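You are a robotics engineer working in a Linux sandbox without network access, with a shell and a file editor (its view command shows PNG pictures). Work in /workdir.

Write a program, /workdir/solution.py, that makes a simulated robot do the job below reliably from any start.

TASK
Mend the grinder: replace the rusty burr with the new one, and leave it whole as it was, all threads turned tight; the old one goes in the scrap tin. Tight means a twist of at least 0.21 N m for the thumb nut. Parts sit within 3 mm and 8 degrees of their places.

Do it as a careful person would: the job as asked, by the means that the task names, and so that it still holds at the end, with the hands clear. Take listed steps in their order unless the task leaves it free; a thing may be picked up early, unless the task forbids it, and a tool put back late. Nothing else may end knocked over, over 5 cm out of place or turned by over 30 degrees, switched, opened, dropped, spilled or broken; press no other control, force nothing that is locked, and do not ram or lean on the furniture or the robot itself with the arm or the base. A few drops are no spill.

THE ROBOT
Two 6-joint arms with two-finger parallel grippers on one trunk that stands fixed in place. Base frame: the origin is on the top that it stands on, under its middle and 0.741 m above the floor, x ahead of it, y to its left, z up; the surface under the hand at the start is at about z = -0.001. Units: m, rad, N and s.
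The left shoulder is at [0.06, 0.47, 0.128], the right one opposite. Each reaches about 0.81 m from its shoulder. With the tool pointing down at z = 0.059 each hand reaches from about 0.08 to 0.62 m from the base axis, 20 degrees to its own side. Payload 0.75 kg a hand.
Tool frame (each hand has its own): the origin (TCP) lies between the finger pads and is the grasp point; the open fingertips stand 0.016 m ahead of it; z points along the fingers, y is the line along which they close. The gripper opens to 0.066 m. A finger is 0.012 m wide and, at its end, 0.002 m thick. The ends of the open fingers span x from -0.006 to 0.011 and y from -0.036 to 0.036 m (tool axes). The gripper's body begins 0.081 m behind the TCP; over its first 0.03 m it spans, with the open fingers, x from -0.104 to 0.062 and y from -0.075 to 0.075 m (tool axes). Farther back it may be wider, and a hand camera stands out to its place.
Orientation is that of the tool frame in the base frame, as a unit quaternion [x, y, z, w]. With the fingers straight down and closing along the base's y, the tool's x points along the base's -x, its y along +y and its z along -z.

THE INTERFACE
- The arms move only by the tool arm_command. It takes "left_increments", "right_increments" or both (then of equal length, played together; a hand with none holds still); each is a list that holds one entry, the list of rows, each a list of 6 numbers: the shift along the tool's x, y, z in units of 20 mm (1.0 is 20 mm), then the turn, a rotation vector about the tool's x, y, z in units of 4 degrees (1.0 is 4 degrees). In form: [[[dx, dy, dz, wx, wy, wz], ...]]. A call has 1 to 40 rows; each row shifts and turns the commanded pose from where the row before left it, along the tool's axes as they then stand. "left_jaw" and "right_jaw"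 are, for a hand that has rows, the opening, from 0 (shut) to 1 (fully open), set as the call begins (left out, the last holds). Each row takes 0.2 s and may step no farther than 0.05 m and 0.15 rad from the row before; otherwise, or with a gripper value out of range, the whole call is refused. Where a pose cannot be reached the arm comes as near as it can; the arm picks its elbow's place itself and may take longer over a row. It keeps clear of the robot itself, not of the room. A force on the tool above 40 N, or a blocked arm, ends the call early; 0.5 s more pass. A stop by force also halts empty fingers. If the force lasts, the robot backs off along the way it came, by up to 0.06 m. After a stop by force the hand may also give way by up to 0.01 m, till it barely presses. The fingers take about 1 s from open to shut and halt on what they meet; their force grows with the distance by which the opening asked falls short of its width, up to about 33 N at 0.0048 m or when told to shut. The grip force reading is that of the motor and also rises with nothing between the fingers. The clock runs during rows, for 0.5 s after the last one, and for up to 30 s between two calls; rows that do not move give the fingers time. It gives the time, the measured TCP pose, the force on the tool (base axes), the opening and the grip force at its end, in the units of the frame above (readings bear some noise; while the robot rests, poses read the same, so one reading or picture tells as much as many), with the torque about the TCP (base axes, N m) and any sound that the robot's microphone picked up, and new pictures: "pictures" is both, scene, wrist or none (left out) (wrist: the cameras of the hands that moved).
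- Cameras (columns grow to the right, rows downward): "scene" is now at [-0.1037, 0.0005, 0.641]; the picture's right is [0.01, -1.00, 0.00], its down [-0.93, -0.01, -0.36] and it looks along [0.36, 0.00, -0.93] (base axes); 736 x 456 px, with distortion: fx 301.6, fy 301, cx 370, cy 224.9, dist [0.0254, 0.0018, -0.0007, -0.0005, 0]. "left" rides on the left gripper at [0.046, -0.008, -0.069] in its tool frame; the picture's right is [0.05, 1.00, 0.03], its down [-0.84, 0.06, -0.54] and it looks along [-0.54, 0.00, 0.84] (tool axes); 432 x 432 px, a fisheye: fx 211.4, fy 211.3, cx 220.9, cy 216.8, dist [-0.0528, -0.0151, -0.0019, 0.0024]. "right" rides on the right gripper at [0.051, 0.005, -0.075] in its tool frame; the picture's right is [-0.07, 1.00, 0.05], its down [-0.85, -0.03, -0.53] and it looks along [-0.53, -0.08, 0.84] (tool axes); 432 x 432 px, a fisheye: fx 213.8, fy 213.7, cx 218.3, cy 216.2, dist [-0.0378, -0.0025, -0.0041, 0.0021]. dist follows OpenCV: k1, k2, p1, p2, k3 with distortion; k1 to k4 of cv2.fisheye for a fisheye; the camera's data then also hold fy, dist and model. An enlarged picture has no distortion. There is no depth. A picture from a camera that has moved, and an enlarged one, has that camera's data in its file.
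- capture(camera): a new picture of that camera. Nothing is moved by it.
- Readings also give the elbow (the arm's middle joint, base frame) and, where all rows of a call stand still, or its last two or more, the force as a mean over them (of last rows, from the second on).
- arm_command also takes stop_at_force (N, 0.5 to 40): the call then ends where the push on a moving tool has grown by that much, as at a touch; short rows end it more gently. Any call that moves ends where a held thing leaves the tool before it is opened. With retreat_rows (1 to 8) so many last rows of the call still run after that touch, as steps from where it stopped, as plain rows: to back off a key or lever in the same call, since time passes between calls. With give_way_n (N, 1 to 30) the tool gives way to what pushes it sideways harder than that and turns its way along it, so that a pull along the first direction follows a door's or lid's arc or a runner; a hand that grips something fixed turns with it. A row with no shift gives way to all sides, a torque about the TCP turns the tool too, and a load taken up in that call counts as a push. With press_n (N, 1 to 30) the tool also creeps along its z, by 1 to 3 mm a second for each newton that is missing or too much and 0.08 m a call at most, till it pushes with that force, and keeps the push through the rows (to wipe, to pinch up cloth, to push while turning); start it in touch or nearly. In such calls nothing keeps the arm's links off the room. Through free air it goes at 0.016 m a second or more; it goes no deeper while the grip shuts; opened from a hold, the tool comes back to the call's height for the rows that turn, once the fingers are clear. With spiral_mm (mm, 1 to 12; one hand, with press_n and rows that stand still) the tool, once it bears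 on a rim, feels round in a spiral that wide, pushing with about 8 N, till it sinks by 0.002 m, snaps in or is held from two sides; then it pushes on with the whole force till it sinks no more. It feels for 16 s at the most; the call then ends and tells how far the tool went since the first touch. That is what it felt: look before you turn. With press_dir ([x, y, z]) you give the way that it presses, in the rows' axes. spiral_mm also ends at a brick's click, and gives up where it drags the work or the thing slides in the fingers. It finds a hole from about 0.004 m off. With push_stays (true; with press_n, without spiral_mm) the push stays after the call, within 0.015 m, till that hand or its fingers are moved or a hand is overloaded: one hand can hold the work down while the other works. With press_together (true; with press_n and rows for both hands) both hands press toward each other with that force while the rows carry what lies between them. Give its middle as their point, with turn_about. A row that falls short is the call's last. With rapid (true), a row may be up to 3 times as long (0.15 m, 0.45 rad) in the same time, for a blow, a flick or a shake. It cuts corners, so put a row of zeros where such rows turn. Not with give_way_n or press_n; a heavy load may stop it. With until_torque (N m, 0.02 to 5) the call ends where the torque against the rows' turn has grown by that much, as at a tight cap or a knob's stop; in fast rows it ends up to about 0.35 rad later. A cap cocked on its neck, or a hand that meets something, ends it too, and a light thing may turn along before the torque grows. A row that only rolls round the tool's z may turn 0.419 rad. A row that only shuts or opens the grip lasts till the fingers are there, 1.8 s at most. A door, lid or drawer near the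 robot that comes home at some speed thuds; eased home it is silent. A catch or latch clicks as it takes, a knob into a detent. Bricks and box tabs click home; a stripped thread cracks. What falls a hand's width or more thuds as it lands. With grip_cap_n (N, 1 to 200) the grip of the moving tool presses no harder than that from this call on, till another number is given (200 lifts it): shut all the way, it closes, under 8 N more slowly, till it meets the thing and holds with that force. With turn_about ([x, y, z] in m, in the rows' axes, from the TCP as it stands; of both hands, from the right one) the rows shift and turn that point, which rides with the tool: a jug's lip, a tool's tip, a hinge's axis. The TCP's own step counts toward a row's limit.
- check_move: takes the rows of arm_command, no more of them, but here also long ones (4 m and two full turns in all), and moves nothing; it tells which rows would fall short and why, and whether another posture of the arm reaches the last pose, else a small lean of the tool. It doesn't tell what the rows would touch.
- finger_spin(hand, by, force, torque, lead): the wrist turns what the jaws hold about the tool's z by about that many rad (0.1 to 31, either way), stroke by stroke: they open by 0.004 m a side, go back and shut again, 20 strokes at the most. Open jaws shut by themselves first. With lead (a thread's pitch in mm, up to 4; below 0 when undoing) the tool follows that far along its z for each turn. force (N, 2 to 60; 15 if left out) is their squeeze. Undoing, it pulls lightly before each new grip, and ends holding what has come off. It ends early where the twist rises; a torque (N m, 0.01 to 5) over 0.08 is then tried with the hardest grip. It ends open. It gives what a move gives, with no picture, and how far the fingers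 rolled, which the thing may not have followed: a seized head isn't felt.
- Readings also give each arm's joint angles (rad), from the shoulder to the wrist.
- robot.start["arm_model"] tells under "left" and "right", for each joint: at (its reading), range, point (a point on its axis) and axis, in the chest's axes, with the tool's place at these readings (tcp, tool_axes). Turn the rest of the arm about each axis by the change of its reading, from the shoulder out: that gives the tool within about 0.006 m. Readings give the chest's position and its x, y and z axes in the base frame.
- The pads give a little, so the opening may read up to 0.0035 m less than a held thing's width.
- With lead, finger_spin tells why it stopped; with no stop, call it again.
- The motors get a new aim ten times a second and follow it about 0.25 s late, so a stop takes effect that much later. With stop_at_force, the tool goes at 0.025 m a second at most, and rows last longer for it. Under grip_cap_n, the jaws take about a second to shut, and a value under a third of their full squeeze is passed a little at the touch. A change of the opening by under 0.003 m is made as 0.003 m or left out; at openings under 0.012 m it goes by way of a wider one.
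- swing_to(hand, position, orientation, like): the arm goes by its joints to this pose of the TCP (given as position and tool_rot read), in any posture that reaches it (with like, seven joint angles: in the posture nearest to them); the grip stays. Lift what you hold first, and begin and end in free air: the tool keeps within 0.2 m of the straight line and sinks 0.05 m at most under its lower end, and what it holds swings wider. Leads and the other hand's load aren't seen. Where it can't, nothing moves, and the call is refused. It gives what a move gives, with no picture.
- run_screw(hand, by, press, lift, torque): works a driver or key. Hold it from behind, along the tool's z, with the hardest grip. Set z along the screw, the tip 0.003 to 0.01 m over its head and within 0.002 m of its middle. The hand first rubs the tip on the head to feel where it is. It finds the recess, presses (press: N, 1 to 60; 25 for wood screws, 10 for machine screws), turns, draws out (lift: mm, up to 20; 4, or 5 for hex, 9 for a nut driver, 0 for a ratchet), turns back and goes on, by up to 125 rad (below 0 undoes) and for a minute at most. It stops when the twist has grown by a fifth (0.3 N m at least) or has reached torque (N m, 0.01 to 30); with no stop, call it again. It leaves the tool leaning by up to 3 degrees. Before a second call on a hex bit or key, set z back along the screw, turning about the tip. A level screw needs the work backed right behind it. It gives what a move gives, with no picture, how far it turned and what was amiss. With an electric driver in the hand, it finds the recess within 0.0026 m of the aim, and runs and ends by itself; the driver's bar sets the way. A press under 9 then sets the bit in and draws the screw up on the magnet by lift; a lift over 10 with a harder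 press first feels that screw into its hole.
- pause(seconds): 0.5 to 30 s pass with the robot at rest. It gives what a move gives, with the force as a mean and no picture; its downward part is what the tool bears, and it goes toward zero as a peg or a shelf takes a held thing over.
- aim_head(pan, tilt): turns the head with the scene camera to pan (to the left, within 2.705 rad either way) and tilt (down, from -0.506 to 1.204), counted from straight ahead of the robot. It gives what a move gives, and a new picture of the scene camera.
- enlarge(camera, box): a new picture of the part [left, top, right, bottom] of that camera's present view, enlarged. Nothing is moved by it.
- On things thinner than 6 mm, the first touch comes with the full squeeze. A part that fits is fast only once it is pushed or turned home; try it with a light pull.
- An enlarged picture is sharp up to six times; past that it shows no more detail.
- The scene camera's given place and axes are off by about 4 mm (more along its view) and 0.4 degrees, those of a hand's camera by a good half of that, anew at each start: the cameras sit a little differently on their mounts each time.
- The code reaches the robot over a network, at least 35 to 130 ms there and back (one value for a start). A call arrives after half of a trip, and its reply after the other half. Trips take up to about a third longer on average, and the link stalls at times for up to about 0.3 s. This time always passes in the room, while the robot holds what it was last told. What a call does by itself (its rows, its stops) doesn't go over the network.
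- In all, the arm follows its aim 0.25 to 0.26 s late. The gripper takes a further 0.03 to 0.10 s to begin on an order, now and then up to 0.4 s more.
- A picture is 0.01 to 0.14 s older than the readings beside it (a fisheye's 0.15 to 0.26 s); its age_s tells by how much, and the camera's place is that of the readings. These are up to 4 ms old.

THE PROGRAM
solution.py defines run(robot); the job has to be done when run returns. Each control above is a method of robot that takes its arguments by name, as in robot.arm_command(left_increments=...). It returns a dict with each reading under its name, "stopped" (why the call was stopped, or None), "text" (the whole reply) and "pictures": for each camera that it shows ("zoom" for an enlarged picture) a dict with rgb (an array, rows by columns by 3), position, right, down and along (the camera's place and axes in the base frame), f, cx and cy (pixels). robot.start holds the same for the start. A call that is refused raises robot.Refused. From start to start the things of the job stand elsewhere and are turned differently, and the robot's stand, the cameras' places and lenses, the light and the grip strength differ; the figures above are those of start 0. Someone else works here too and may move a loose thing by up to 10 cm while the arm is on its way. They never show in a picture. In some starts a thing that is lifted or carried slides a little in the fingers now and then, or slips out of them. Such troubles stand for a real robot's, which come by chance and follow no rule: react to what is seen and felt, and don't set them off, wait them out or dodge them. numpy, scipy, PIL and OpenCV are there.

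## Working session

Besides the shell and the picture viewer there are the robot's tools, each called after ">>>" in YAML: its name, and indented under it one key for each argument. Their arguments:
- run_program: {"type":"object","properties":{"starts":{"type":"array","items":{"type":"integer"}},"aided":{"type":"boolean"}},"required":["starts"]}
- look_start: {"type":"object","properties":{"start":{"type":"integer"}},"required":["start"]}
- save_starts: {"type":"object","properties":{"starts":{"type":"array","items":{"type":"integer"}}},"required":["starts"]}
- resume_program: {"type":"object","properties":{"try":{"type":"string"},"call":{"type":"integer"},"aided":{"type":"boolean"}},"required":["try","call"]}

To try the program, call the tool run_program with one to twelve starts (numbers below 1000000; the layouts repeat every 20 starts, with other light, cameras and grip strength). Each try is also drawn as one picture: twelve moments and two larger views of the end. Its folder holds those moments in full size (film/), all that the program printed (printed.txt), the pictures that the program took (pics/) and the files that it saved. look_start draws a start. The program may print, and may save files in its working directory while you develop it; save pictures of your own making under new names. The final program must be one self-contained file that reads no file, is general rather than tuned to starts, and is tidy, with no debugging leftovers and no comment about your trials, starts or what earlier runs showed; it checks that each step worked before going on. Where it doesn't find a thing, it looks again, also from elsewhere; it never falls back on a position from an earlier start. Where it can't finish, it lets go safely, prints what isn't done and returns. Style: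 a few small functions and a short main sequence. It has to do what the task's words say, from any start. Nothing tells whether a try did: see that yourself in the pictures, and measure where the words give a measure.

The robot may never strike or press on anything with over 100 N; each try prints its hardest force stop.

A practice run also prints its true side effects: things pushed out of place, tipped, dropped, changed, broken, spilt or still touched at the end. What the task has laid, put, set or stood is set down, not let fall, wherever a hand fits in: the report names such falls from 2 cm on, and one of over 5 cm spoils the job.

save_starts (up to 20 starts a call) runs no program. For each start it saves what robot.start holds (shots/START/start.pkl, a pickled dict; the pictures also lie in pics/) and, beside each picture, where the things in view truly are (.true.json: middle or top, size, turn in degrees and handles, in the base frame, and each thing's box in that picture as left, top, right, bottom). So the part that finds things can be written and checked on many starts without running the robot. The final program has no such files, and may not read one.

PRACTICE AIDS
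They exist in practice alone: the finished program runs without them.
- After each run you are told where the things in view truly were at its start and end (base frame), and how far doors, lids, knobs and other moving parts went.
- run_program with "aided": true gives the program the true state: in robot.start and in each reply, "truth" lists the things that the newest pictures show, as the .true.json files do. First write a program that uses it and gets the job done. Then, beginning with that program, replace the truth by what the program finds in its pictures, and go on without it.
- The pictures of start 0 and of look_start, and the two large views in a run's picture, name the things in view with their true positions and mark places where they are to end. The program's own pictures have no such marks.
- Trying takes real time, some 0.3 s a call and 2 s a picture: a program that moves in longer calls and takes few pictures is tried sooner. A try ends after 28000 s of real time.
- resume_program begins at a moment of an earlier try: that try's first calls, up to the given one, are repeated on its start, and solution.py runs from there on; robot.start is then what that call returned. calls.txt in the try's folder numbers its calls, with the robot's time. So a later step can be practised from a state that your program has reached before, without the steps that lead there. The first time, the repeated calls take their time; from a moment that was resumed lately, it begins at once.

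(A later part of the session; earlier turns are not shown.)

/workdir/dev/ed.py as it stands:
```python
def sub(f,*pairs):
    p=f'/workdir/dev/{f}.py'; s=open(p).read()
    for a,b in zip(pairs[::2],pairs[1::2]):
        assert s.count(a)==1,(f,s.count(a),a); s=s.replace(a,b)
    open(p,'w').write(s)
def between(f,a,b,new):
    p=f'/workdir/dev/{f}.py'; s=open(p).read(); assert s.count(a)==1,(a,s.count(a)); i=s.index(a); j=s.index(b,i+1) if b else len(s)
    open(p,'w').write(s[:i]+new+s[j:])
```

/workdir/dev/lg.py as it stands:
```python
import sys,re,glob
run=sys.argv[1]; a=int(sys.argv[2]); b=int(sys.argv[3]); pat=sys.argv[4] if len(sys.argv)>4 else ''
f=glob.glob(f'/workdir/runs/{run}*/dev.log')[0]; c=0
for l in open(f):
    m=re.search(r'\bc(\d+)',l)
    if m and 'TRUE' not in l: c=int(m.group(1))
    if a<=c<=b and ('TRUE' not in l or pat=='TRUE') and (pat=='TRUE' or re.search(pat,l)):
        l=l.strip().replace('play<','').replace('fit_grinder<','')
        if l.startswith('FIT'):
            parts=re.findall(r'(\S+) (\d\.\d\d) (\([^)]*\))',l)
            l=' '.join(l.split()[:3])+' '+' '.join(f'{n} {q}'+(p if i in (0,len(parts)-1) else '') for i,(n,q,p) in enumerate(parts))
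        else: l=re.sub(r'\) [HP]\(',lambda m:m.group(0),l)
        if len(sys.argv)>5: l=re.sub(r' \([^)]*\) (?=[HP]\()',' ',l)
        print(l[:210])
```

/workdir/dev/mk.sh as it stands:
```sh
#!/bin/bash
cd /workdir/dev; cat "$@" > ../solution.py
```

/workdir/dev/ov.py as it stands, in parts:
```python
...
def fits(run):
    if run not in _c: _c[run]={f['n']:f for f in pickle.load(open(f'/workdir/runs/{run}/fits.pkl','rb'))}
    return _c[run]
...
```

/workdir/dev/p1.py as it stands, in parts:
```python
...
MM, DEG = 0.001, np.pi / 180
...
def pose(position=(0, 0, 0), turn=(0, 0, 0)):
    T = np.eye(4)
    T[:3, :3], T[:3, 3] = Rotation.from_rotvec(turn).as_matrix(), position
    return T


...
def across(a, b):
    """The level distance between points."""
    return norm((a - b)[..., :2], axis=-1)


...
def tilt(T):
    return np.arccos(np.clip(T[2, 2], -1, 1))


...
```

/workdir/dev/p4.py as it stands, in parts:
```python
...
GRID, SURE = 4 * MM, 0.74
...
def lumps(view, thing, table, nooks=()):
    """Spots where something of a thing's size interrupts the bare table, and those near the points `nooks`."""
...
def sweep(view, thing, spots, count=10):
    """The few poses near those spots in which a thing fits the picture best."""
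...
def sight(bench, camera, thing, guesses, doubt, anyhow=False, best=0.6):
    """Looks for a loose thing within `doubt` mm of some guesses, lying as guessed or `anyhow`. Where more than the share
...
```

```bash
cd /workdir/dev && python3 - <<'EOF'
import os,sys; sys.argv=['x']
from ov import *
F=fits('038_start118'); near=[(round(float(f['shares'][0]),2),f['call'],n,np.round(f['poses'][0][:3,3]*1000).astype(int).tolist(),round(tilt(f['poses'][0])/DEG)) for n,f in F.items() if f['names']==['burr'] and f['camera'][2,3]>0.55 and across(f['poses'][0][:3,3],np.array([.437,-.264,0]))<0.03]
print(sorted(near,reverse=True)[:5])
for run in ('039_start10','039_start119','039_start121','039_start125'):
    F=fits(run); best={}
    for n,f in F.items():
        if f['who'].startswith('sight<find') and f['shares'][0]>best.get(f['call'],(0,0))[0]: best[f['call']]=(f['shares'][0],n)
    print(run,len(best),[(c,F[n]['names'][0][0]+('S' if F[n]['camera'][2,3]>0.55 else 'H'),round(float(s),2),*np.round(F[n]['poses'][0][:2,3]*100).astype(int).tolist()) for c,(s,n) in best.items() if s>0.66 and F[n]['names']==['burr'] and F[n]['poses'][0][1,3]<0.03][:7])
EOF
python3 lg.py 039_start128 712 729 '' s | cut -c1-140 | tail -14
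```

```text
[]
039_start10 89 [(289, 'bS', 0.72, 15, -27), (293, 'bS', 0.71, 15, -27), (361, 'bS', 0.72, 15, -27), (385, 'bH', 0.93, 16, -28)]
039_start119 71 [(278, 'bS', 0.72, 25, -21), (281, 'bS', 0.71, 25, -21), (308, 'bS', 0.7, 25, -21), (317, 'bS', 0.72, 25, -21), (342, 'bH', 0.84, 26, -21)]
039_start121 15 [(308, 'bS', 0.8, 8, -23), (311, 'bS', 0.82, 8, -23)]
039_start125 84 [(356, 'bS', 0.74, 24, -13), (379, 'bH', 0.95, 25, -14)]
c717 t858 r move<lower P(0.4,0.2,108.7|h-0.1 t0.1,0.0) F[0 1 2] M0.02 w22.8
c718 t859 r move<lower P(-0.6,-0.1,104.7|h0.2 t0.0,0.0) F[-1 -4  7] M0.02 w22.8
c719 t860 r move<lower P(-2.4,0.7,103.6|h0.2 t0.6,1.2) F[-3 -7 14] M0.06 w23.0
c720 t861 r move<lower P(-0.5,-0.1,82.9|h0.2 t0.4,0.6) F[-1 -2  2] M0.07 w23.0
c721 t862 r move<lower P(-0.6,-0.0,81.4|h0.2 t0.4,0.7) F[-2 -3  6] M0.08 w23.0
c722 t863 r move<lower P(-0.6,-0.0,81.3|h0.2 t0.4,0.7) F[-2 -6 10] M0.12 w23.0
c723 t863 r move<lower P(-0.8,0.0,81.3|h0.3 t0.4,0.8) F[-3 -6 13] M0.03 w23.0
c724 t864 r move<lower P(-0.8,0.1,81.3|h0.2 t0.5,0.9) F[-4 -9 14] M0.07 w23.0
c725 t865 r move<lower P(-1.5,0.5,81.2|h0.0 t0.8,1.3) F[ -5 -10  14] M0.10 w23.0
c726 t866 r move<lower P(-1.5,0.5,81.2|h0.0 t0.8,1.3) F[ -6 -12  16] M0.05 w23.0
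c727 t866 r move<lower P(-1.5,0.5,81.2|h0.2 t0.8,1.3) F[ -8 -15  20] M0.08 w23.0
c728 t868 r rest<look<see_held P(-1.5,0.5,81.2|h0.2 t0.8,1.3) F[ -8 -14  19] M0.05 w23.0
FIT280 c729 see_held<put_on<mount hopper 0.89(5.8,-2.8,0.9|h-0.5 t-2.1,-4.5)
TROUBLE c729 the hopper does not come to rest on its seat
```

```bash
cd /workdir/dev && cat > e.py <<'EOF'
from ed import sub
sub('p4',
'''        spots = lumps(view, thing, bench.table, nooks)
        share = sight(bench, camera, thing, sweep(view, thing, spots) + perches, 4, True, share) or share
        if share < SURE and camera is bench.scene:  # what is faint shows only in enlarged pictures
            share = sight(bench, camera, thing, [pose(spot) @ thing.stances[0] for spot in spots], 4, True, share) or share
        if share > SURE:
''','''        guesses = sweep(view, thing, lumps(view, thing, bench.table, nooks))
        share = sight(bench, camera, thing, guesses + perches, 4, True, share) or share
        if share > 0.74:
''',
'''GRID, SURE = 4 * MM, 0.74
''','''GRID = 4 * MM
''')
EOF
python3 e.py; diff old36/p4.py p4.py; for i in 1 2 3; do cmp old36/p$i.py p$i.py; done; ./mk.sh p1.py p2.py p3.py p4.py; mkdir -p final && cp p?.py ../solution.py final/; cd /workdir && python3 -c "import solution" && grep -nE "pickle|_LOG|_say|import " solution.py; md5sum solution.py
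```

```text
116c116
<     """Rules out what has the wrong colour, and drawings on what stands at the back."""
---
>     """Rules out what has the wrong colour, the foot of the mast, and drawings on what stands at the back."""
120,121c120,121
<     upright = bench.fixtures[bench.fixtures[:, 2] > bench.table + 0.1]
<     return colours.get(thing, True) and across(upright, apply(T, thing.middle)).min(initial=1) > 0.02
---
>     middle, upright = apply(T, thing.middle), bench.fixtures[bench.fixtures[:, 2] > bench.table + 0.1]
>     return colours.get(thing, True) and norm(middle[:2]) > 0.05 and across(upright, middle).min(initial=1) > 0.02
6:from copy import copy
8:import cv2
9:import numpy as np
10:from numpy.linalg import inv, norm
11:from scipy.linalg import block_diag
12:from scipy.spatial import ConvexHull
13:from scipy.spatial.transform import Rotation
53da8513ec6b43eaa6691e1ad618e400  solution.py
```

>>> run_program:
  starts: [129,130,131,132,133,134,135,136,137,138,139,140]

```text
start 129: the program ran to its end; ended at 1117 s after 729 calls; force stops 0; side effects: none; picture: runs/040_start129/film.png
truly, at the start (base frame, m): new burr middle [0.248, -0.194, 0.019], turned -35.0 degrees; brass hopper middle [0.323, -0.072, 0.111], turned -95.0 degrees; grinder handle middle [0.32, -0.105, 0.168], turned -95.0 degrees; thumb nut middle [0.323, -0.072, 0.17], turned -95.0 degrees; rusty burr middle [0.323, -0.072, 0.094], turned -95.0 degrees; scrap tin top [0.315, 0.206, 0.001], turned -121.0 degrees; leaflet middle [0.504, -0.321, 0.129], turned -86.0 degrees; scrap tin middle [0.315, 0.206, 0.011], turned -121.0 degrees
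truly, at the end (base frame, m): new burr middle [0.324, -0.071, 0.094], turned -5.0 degrees; brass hopper middle [0.324, -0.071, 0.111], turned -95.0 degrees; grinder handle middle [0.319, -0.105, 0.168], turned -97.0 degrees; thumb nut middle [0.323, -0.072, 0.17], turned 111.0 degrees; rusty burr middle [0.328, 0.197, 0.023], turned -80.0 degrees; scrap tin top [0.315, 0.206, 0.001], turned -121.0 degrees; leaflet middle [0.504, -0.321, 0.129], turned -86.0 degrees; scrap tin middle [0.315, 0.206, 0.011], turned -121.0 degrees
Trouble: the new burr is not where it should be.
The grinder is mended.

start 130: the program ran to its end; ended at 1024 s after 693 calls; force stops 0; side effects: none; picture: runs/040_start130/film.png
truly, at the start (base frame, m): new burr middle [0.149, -0.279, 0.02], turned 21.0 degrees; brass hopper middle [0.172, -0.039, 0.112], turned -91.0 degrees; grinder handle middle [0.172, -0.074, 0.167], turned -91.0 degrees; thumb nut middle [0.172, -0.039, 0.174], turned -135.0 degrees; rusty burr middle [0.172, -0.039, 0.095], turned -91.0 degrees; scrap tin top [0.148, 0.155, 0.002], turned -90.0 degrees; leaflet middle [0.389, -0.281, 0.131], turned -95.0 degrees
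truly, at the end (base frame, m): new burr middle [0.172, -0.039, 0.095], turned -2.0 degrees; brass hopper middle [0.172, -0.038, 0.112], turned -93.0 degrees; grinder handle middle [0.171, -0.073, 0.169], turned -93.0 degrees; thumb nut middle [0.172, -0.039, 0.172], turned -155.0 degrees; rusty burr middle [0.147, 0.152, 0.024], turned -81.0 degrees; scrap tin top [0.148, 0.155, 0.002], turned -90.0 degrees; leaflet middle [0.389, -0.281, 0.131], turned -95.0 degrees
The grinder is mended.

start 131: the program ran to its end; ended at 1344 s after 1031 calls; force stops 0; side effects: none; picture: runs/040_start131/film.png
truly, at the start (base frame, m): new burr middle [0.302, -0.113, 0.012], turned -128.0 degrees; brass hopper middle [0.303, -0.006, 0.104], turned -93.0 degrees; grinder handle middle [0.302, -0.04, 0.16], turned -93.0 degrees; thumb nut middle [0.303, -0.006, 0.165], turned -14.0 degrees; rusty burr middle [0.303, -0.006, 0.087], turned -93.0 degrees; scrap tin top [0.194, 0.128, -0.006], turned -75.0 degrees; scrap tin middle [0.194, 0.128, 0.004], turned -75.0 degrees; leaflet middle [0.604, -0.21, 0.123], turned -95.0 degrees
truly, at the end (base frame, m): new burr middle [0.303, -0.006, 0.087], turned -94.0 degrees; brass hopper middle [0.304, -0.006, 0.104], turned -94.0 degrees; grinder handle middle [0.301, -0.039, 0.161], turned -95.0 degrees; thumb nut middle [0.303, -0.006, 0.164], turned -158.0 degrees; rusty burr middle [0.196, 0.125, 0.016], turned -99.0 degrees; scrap tin top [0.194, 0.128, -0.006], turned -75.0 degrees
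Trouble: the crank is not where it should be.
The grinder is mended.

start 132: the program ran to its end; ended at 939 s after 680 calls; force stops 0; side effects: none; picture: runs/040_start132/film.png
truly, at the start (base frame, m): new burr middle [0.068, -0.196, 0.012], turned 13.0 degrees; brass hopper middle [0.149, 0.002, 0.104], turned -87.0 degrees; grinder handle middle [0.15, -0.031, 0.161], turned -87.0 degrees; thumb nut middle [0.149, 0.002, 0.164], turned -87.0 degrees; rusty burr middle [0.149, 0.002, 0.087], turned -87.0 degrees; scrap tin top [0.183, 0.158, -0.006], turned -96.0 degrees; scrap tin middle [0.183, 0.158, 0.004], turned -96.0 degrees; leaflet middle [0.434, -0.321, 0.123], turned -98.0 degrees
truly, at the end (base frame, m): new burr middle [0.149, 0.002, 0.087], turned 2.0 degrees; brass hopper middle [0.15, 0.003, 0.104], turned -87.0 degrees; grinder handle middle [0.15, -0.031, 0.161], turned -89.0 degrees; thumb nut middle [0.149, 0.002, 0.164], turned 120.0 degrees; rusty burr middle [0.184, 0.152, 0.016], turned -79.0 degrees; scrap tin top [0.183, 0.158, -0.006], turned -96.0 degrees; leaflet middle [0.434, -0.321, 0.123], turned -98.0 degrees
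The grinder is mended.

start 133: the program ran to its end; ended at 959 s after 682 calls; force stops 0; side effects: none; picture: runs/040_start133/film.png
truly, at the start (base frame, m): new burr middle [0.036, -0.104, 0.021], turned 175.0 degrees; brass hopper middle [0.214, 0.006, 0.113], turned -92.0 degrees; grinder handle middle [0.213, -0.028, 0.17], turned -92.0 degrees; thumb nut middle [0.214, 0.006, 0.172], turned -92.0 degrees; rusty burr middle [0.214, 0.006, 0.096], turned -92.0 degrees; scrap tin top [0.232, 0.164, 0.003], turned -122.0 degrees; scrap tin middle [0.232, 0.164, 0.013], turned -122.0 degrees; leaflet middle [0.537, -0.196, 0.131], turned -94.0 degrees
truly, at the end (base frame, m): new burr middle [0.214, 0.006, 0.096], turned 178.0 degrees; brass hopper middle [0.215, 0.006, 0.113], turned -93.0 degrees; grinder handle middle [0.212, -0.028, 0.17], turned -93.0 degrees; thumb nut middle [0.214, 0.006, 0.172], turned -156.0 degrees; rusty burr middle [0.232, 0.161, 0.025], turned -81.0 degrees; scrap tin top [0.232, 0.164, 0.003], turned -122.0 degrees; leaflet middle [0.537, -0.196, 0.131], turned -94.0 degrees; scrap tin middle [0.232, 0.164, 0.013], turned -122.0 degrees
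The grinder is mended.

start 134: the program ran to its end; ended at 1243 s after 859 calls; force stops 0; side effects: none; picture: runs/040_start134/film.png
truly, at the start (base frame, m): new burr middle [0.143, -0.249, 0.016], turned -13.0 degrees; brass hopper middle [0.162, -0.098, 0.108], turned -85.0 degrees; grinder handle middle [0.164, -0.131, 0.165], turned -85.0 degrees; thumb nut middle [0.162, -0.098, 0.167], turned -85.0 degrees; rusty burr middle [0.162, -0.098, 0.091], turned -85.0 degrees; scrap tin top [0.023, 0.179, -0.002], turned -35.0 degrees; leaflet middle [0.439, -0.213, 0.126], turned -102.0 degrees
truly, at the end (base frame, m): new burr middle [0.161, -0.097, 0.091], turned 4.0 degrees; brass hopper middle [0.162, -0.097, 0.108], turned -84.0 degrees; grinder handle middle [0.164, -0.131, 0.165], turned -87.0 degrees; thumb nut middle [0.162, -0.098, 0.167], turned 166.0 degrees; rusty burr middle [0.019, 0.167, 0.02], turned -100.0 degrees; scrap tin top [0.023, 0.179, -0.002], turned -35.0 degrees; leaflet middle [0.439, -0.213, 0.126], turned -102.0 degrees
Trouble: the crank slipped out of the fingers.
Trouble: the rusty burr slipped out of the fingers.
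Trouble: the right arm does not get through.
The grinder is mended.

start 135: the program ran to its end; ended at 923 s after 664 calls; force stops 0; side effects: none; picture: runs/040_start135/film.png
truly, at the start (base frame, m): new burr middle [0.103, -0.165, 0.018], turned 84.0 degrees; brass hopper middle [0.169, -0.015, 0.11], turned -95.0 degrees; grinder handle middle [0.167, -0.049, 0.165], turned -95.0 degrees; thumb nut middle [0.169, -0.015, 0.171], turned -28.0 degrees; rusty burr middle [0.169, -0.015, 0.093], turned -95.0 degrees; scrap tin top [0.302, 0.177, 0.0], turned -49.0 degrees; leaflet middle [0.388, -0.177, 0.128], turned -101.0 degrees; scrap tin middle [0.302, 0.177, 0.01], turned -49.0 degrees
truly, at the end (base frame, m): new burr middle [0.17, -0.015, 0.093], turned 83.0 degrees; brass hopper middle [0.17, -0.014, 0.11], turned -96.0 degrees; grinder handle middle [0.166, -0.048, 0.167], turned -97.0 degrees; thumb nut middle [0.169, -0.015, 0.169], turned -23.0 degrees; rusty burr middle [0.308, 0.169, 0.022], turned -61.0 degrees; scrap tin top [0.302, 0.177, 0.0], turned -49.0 degrees; leaflet middle [0.388, -0.177, 0.128], turned -101.0 degrees; scrap tin middle [0.302, 0.177, 0.01], turned -49.0 degrees
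The grinder is mended.

start 136: the program ran to its end; ended at 1621 s after 1249 calls; force stops 0; side effects: none; picture: runs/040_start136/film.png
truly, at the start (base frame, m): new burr middle [0.335, -0.169, 0.018], turned -132.0 degrees; brass hopper middle [0.379, -0.031, 0.11], turned -92.0 degrees; grinder handle middle [0.378, -0.066, 0.165], turned -92.0 degrees; thumb nut middle [0.379, -0.031, 0.172], turned -160.0 degrees; rusty burr middle [0.379, -0.031, 0.093], turned -92.0 degrees; scrap tin top [0.291, 0.19, 0.0], turned -92.0 degrees; scrap tin middle [0.291, 0.19, 0.01], turned -92.0 degrees
truly, at the end (base frame, m): new burr middle [0.379, -0.031, 0.093], turned -92.0 degrees; brass hopper middle [0.379, -0.03, 0.11], turned -92.0 degrees; grinder handle middle [0.377, -0.064, 0.167], turned -93.0 degrees; thumb nut middle [0.379, -0.031, 0.17], turned -66.0 degrees; rusty burr middle [0.291, 0.184, 0.022], turned -80.0 degrees; scrap tin top [0.291, 0.19, 0.0], turned -92.0 degrees; scrap tin middle [0.291, 0.19, 0.01], turned -92.0 degrees
Trouble: the new burr is not where it should be.
The grinder is mended.

start 137: the program ran to its end; ended at 1372 s after 1081 calls; force stops 0; side effects: none; picture: runs/040_start137/film.png
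truly, at the start (base frame, m): new burr middle [0.08, -0.076, 0.022], turned -77.0 degrees; brass hopper middle [0.147, 0.036, 0.114], turned -83.0 degrees; grinder handle middle [0.15, 0.003, 0.171], turned -83.0 degrees; thumb nut middle [0.147, 0.036, 0.173], turned -83.0 degrees; rusty burr middle [0.147, 0.036, 0.097], turned -83.0 degrees; scrap tin top [0.111, 0.21, 0.004], turned -82.0 degrees; leaflet middle [0.375, -0.223, 0.132], turned -83.0 degrees; scrap tin middle [0.111, 0.21, 0.014], turned -82.0 degrees
truly, at the end (base frame, m): new burr middle [0.147, 0.036, 0.097], turned -84.0 degrees; brass hopper middle [0.146, 0.037, 0.114], turned -85.0 degrees; grinder handle middle [0.15, 0.003, 0.171], turned -85.0 degrees; thumb nut middle [0.147, 0.036, 0.173], turned -12.0 degrees; rusty burr middle [0.116, 0.208, 0.026], turned -77.0 degrees; scrap tin top [0.111, 0.21, 0.004], turned -82.0 degrees; leaflet middle [0.375, -0.223, 0.132], turned -83.0 degrees; scrap tin middle [0.111, 0.21, 0.014], turned -82.0 degrees
The grinder is mended.

start 138: the program ran to its end; ended at 1431 s after 1134 calls; force stops 0; side effects: none; picture: runs/040_start138/film.png
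truly, at the start (base frame, m): new burr middle [0.412, -0.168, 0.021], turned 45.0 degrees; brass hopper middle [0.348, -0.03, 0.113], turned -86.0 degrees; grinder handle middle [0.35, -0.064, 0.17], turned -86.0 degrees; thumb nut middle [0.348, -0.03, 0.172], turned -86.0 degrees; rusty burr middle [0.348, -0.03, 0.096], turned -86.0 degrees; scrap tin top [0.228, 0.162, 0.003], turned -125.0 degrees; leaflet middle [0.578, -0.177, 0.131], turned -95.0 degrees; scrap tin middle [0.228, 0.162, 0.013], turned -125.0 degrees
truly, at the end (base frame, m): new burr middle [0.348, -0.03, 0.096], turned 93.0 degrees; brass hopper middle [0.349, -0.029, 0.113], turned -86.0 degrees; grinder handle middle [0.35, -0.063, 0.17], turned -88.0 degrees; thumb nut middle [0.348, -0.03, 0.172], turned -60.0 degrees; rusty burr middle [0.235, 0.155, 0.025], turned -81.0 degrees; scrap tin top [0.228, 0.162, 0.003], turned -125.0 degrees; scrap tin middle [0.228, 0.162, 0.013], turned -125.0 degrees
Trouble: the new burr is not where it should be.
The grinder is mended.

start 139: the program ran to its end; ended at 1043 s after 724 calls; force stops 0; side effects: none; picture: runs/040_start139/film.png
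truly, at the start (base frame, m): new burr middle [0.252, -0.204, 0.015], turned 130.0 degrees; brass hopper middle [0.344, -0.057, 0.107], turned -95.0 degrees; grinder handle middle [0.341, -0.091, 0.162], turned -95.0 degrees; thumb nut middle [0.344, -0.057, 0.169], turned -165.0 degrees; rusty burr middle [0.344, -0.057, 0.09], turned -95.0 degrees; scrap tin top [0.233, 0.223, -0.003], turned -131.0 degrees; leaflet middle [0.516, -0.315, 0.126], turned -87.0 degrees; scrap tin middle [0.233, 0.223, 0.007], turned -131.0 degrees
truly, at the end (base frame, m): new burr middle [0.345, -0.056, 0.09], turned 175.0 degrees; brass hopper middle [0.345, -0.056, 0.107], turned -96.0 degrees; grinder handle middle [0.34, -0.09, 0.164], turned -97.0 degrees; thumb nut middle [0.344, -0.057, 0.166], turned 157.0 degrees; rusty burr middle [0.24, 0.212, 0.019], turned -81.0 degrees; scrap tin top [0.233, 0.223, -0.003], turned -131.0 degrees; leaflet middle [0.516, -0.315, 0.126], turned -87.0 degrees; scrap tin middle [0.233, 0.223, 0.007], turned -131.0 degrees
Trouble: the crank is not where it should be.
The grinder is mended.

start 140: the program ran to its end; ended at 974 s after 675 calls; force stops 0; side effects: none; picture: runs/040_start140/film.png
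truly, at the start (base frame, m): new burr middle [0.245, -0.106, 0.021], turned -53.0 degrees; brass hopper middle [0.181, 0.019, 0.113], turned -87.0 degrees; grinder handle middle [0.183, -0.014, 0.169], turned -87.0 degrees; thumb nut middle [0.181, 0.019, 0.173], turned 83.0 degrees; rusty burr middle [0.181, 0.019, 0.096], turned -87.0 degrees; scrap tin top [0.112, 0.29, 0.003], turned -56.0 degrees; scrap tin middle [0.112, 0.29, 0.013], turned -56.0 degrees; leaflet middle [0.478, -0.184, 0.132], turned -101.0 degrees
truly, at the end (base frame, m): new burr middle [0.181, 0.02, 0.096], turned 2.0 degrees; brass hopper middle [0.182, 0.02, 0.113], turned -90.0 degrees; grinder handle middle [0.182, -0.014, 0.17], turned -89.0 degrees; thumb nut middle [0.181, 0.019, 0.173], turned -107.0 degrees; rusty burr middle [0.112, 0.287, 0.025], turned -100.0 degrees; scrap tin top [0.112, 0.29, 0.003], turned -56.0 degrees; scrap tin middle [0.112, 0.29, 0.013], turned -56.0 degrees; leaflet middle [0.478, -0.184, 0.132], turned -101.0 degrees
The grinder is mended.
```

View /workdir/runs/040_start134/film.png

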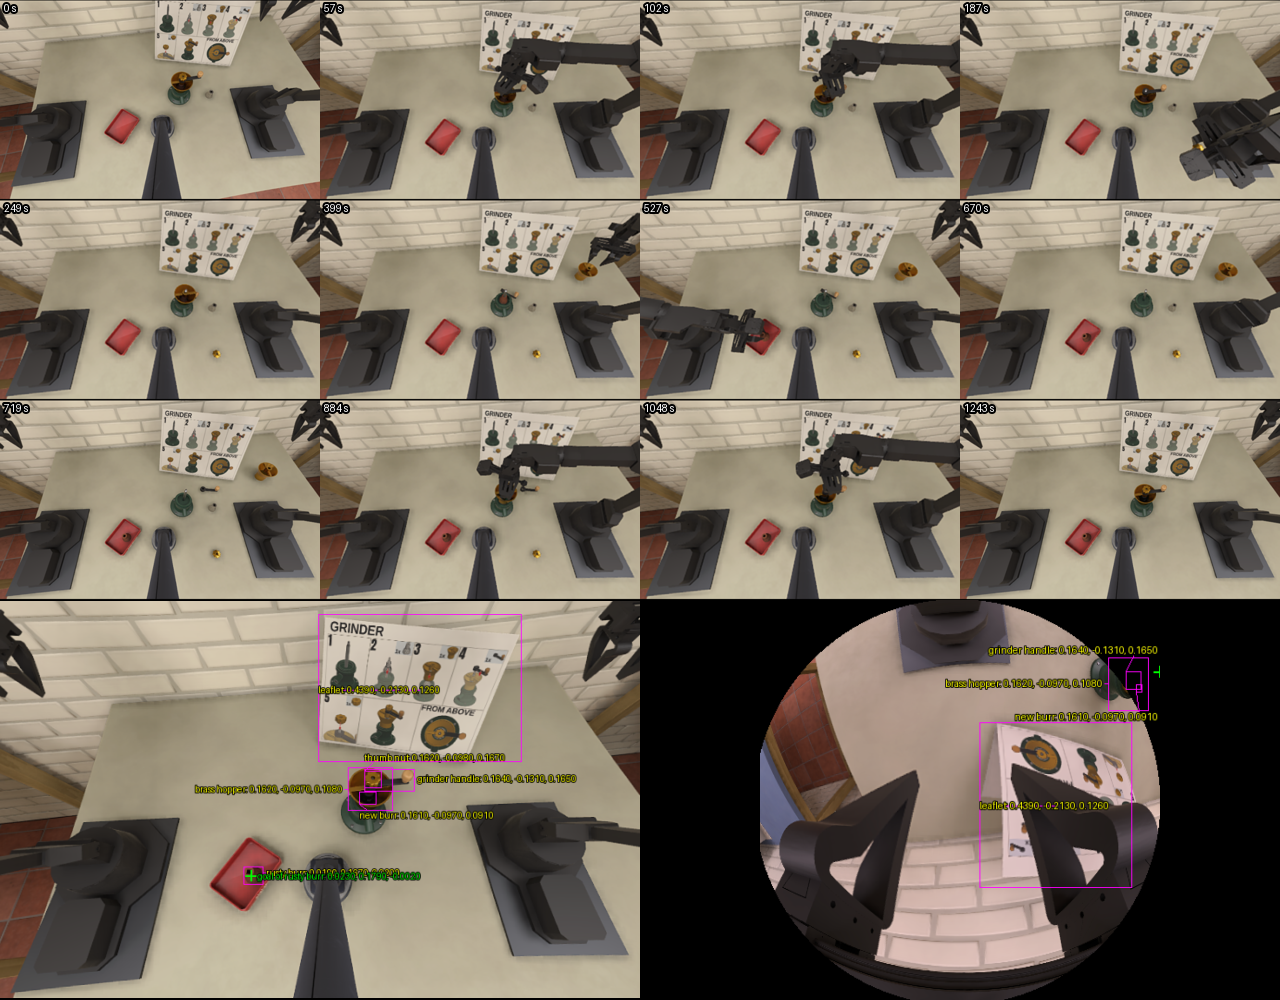

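```bash
cd /workdir && md5sum solution.py dev/final/solution.py; grep -ciE "stop|block" runs/040_start134/calls.txt; cat runs/040_start134/printed.txt
```

```text
53da8513ec6b43eaa6691e1ad618e400  solution.py
53da8513ec6b43eaa6691e1ad618e400  dev/final/solution.py
0
Trouble: the crank slipped out of the fingers.
Trouble: the rusty burr slipped out of the fingers.
Trouble: the right arm does not get through.
The grinder is mended.
```

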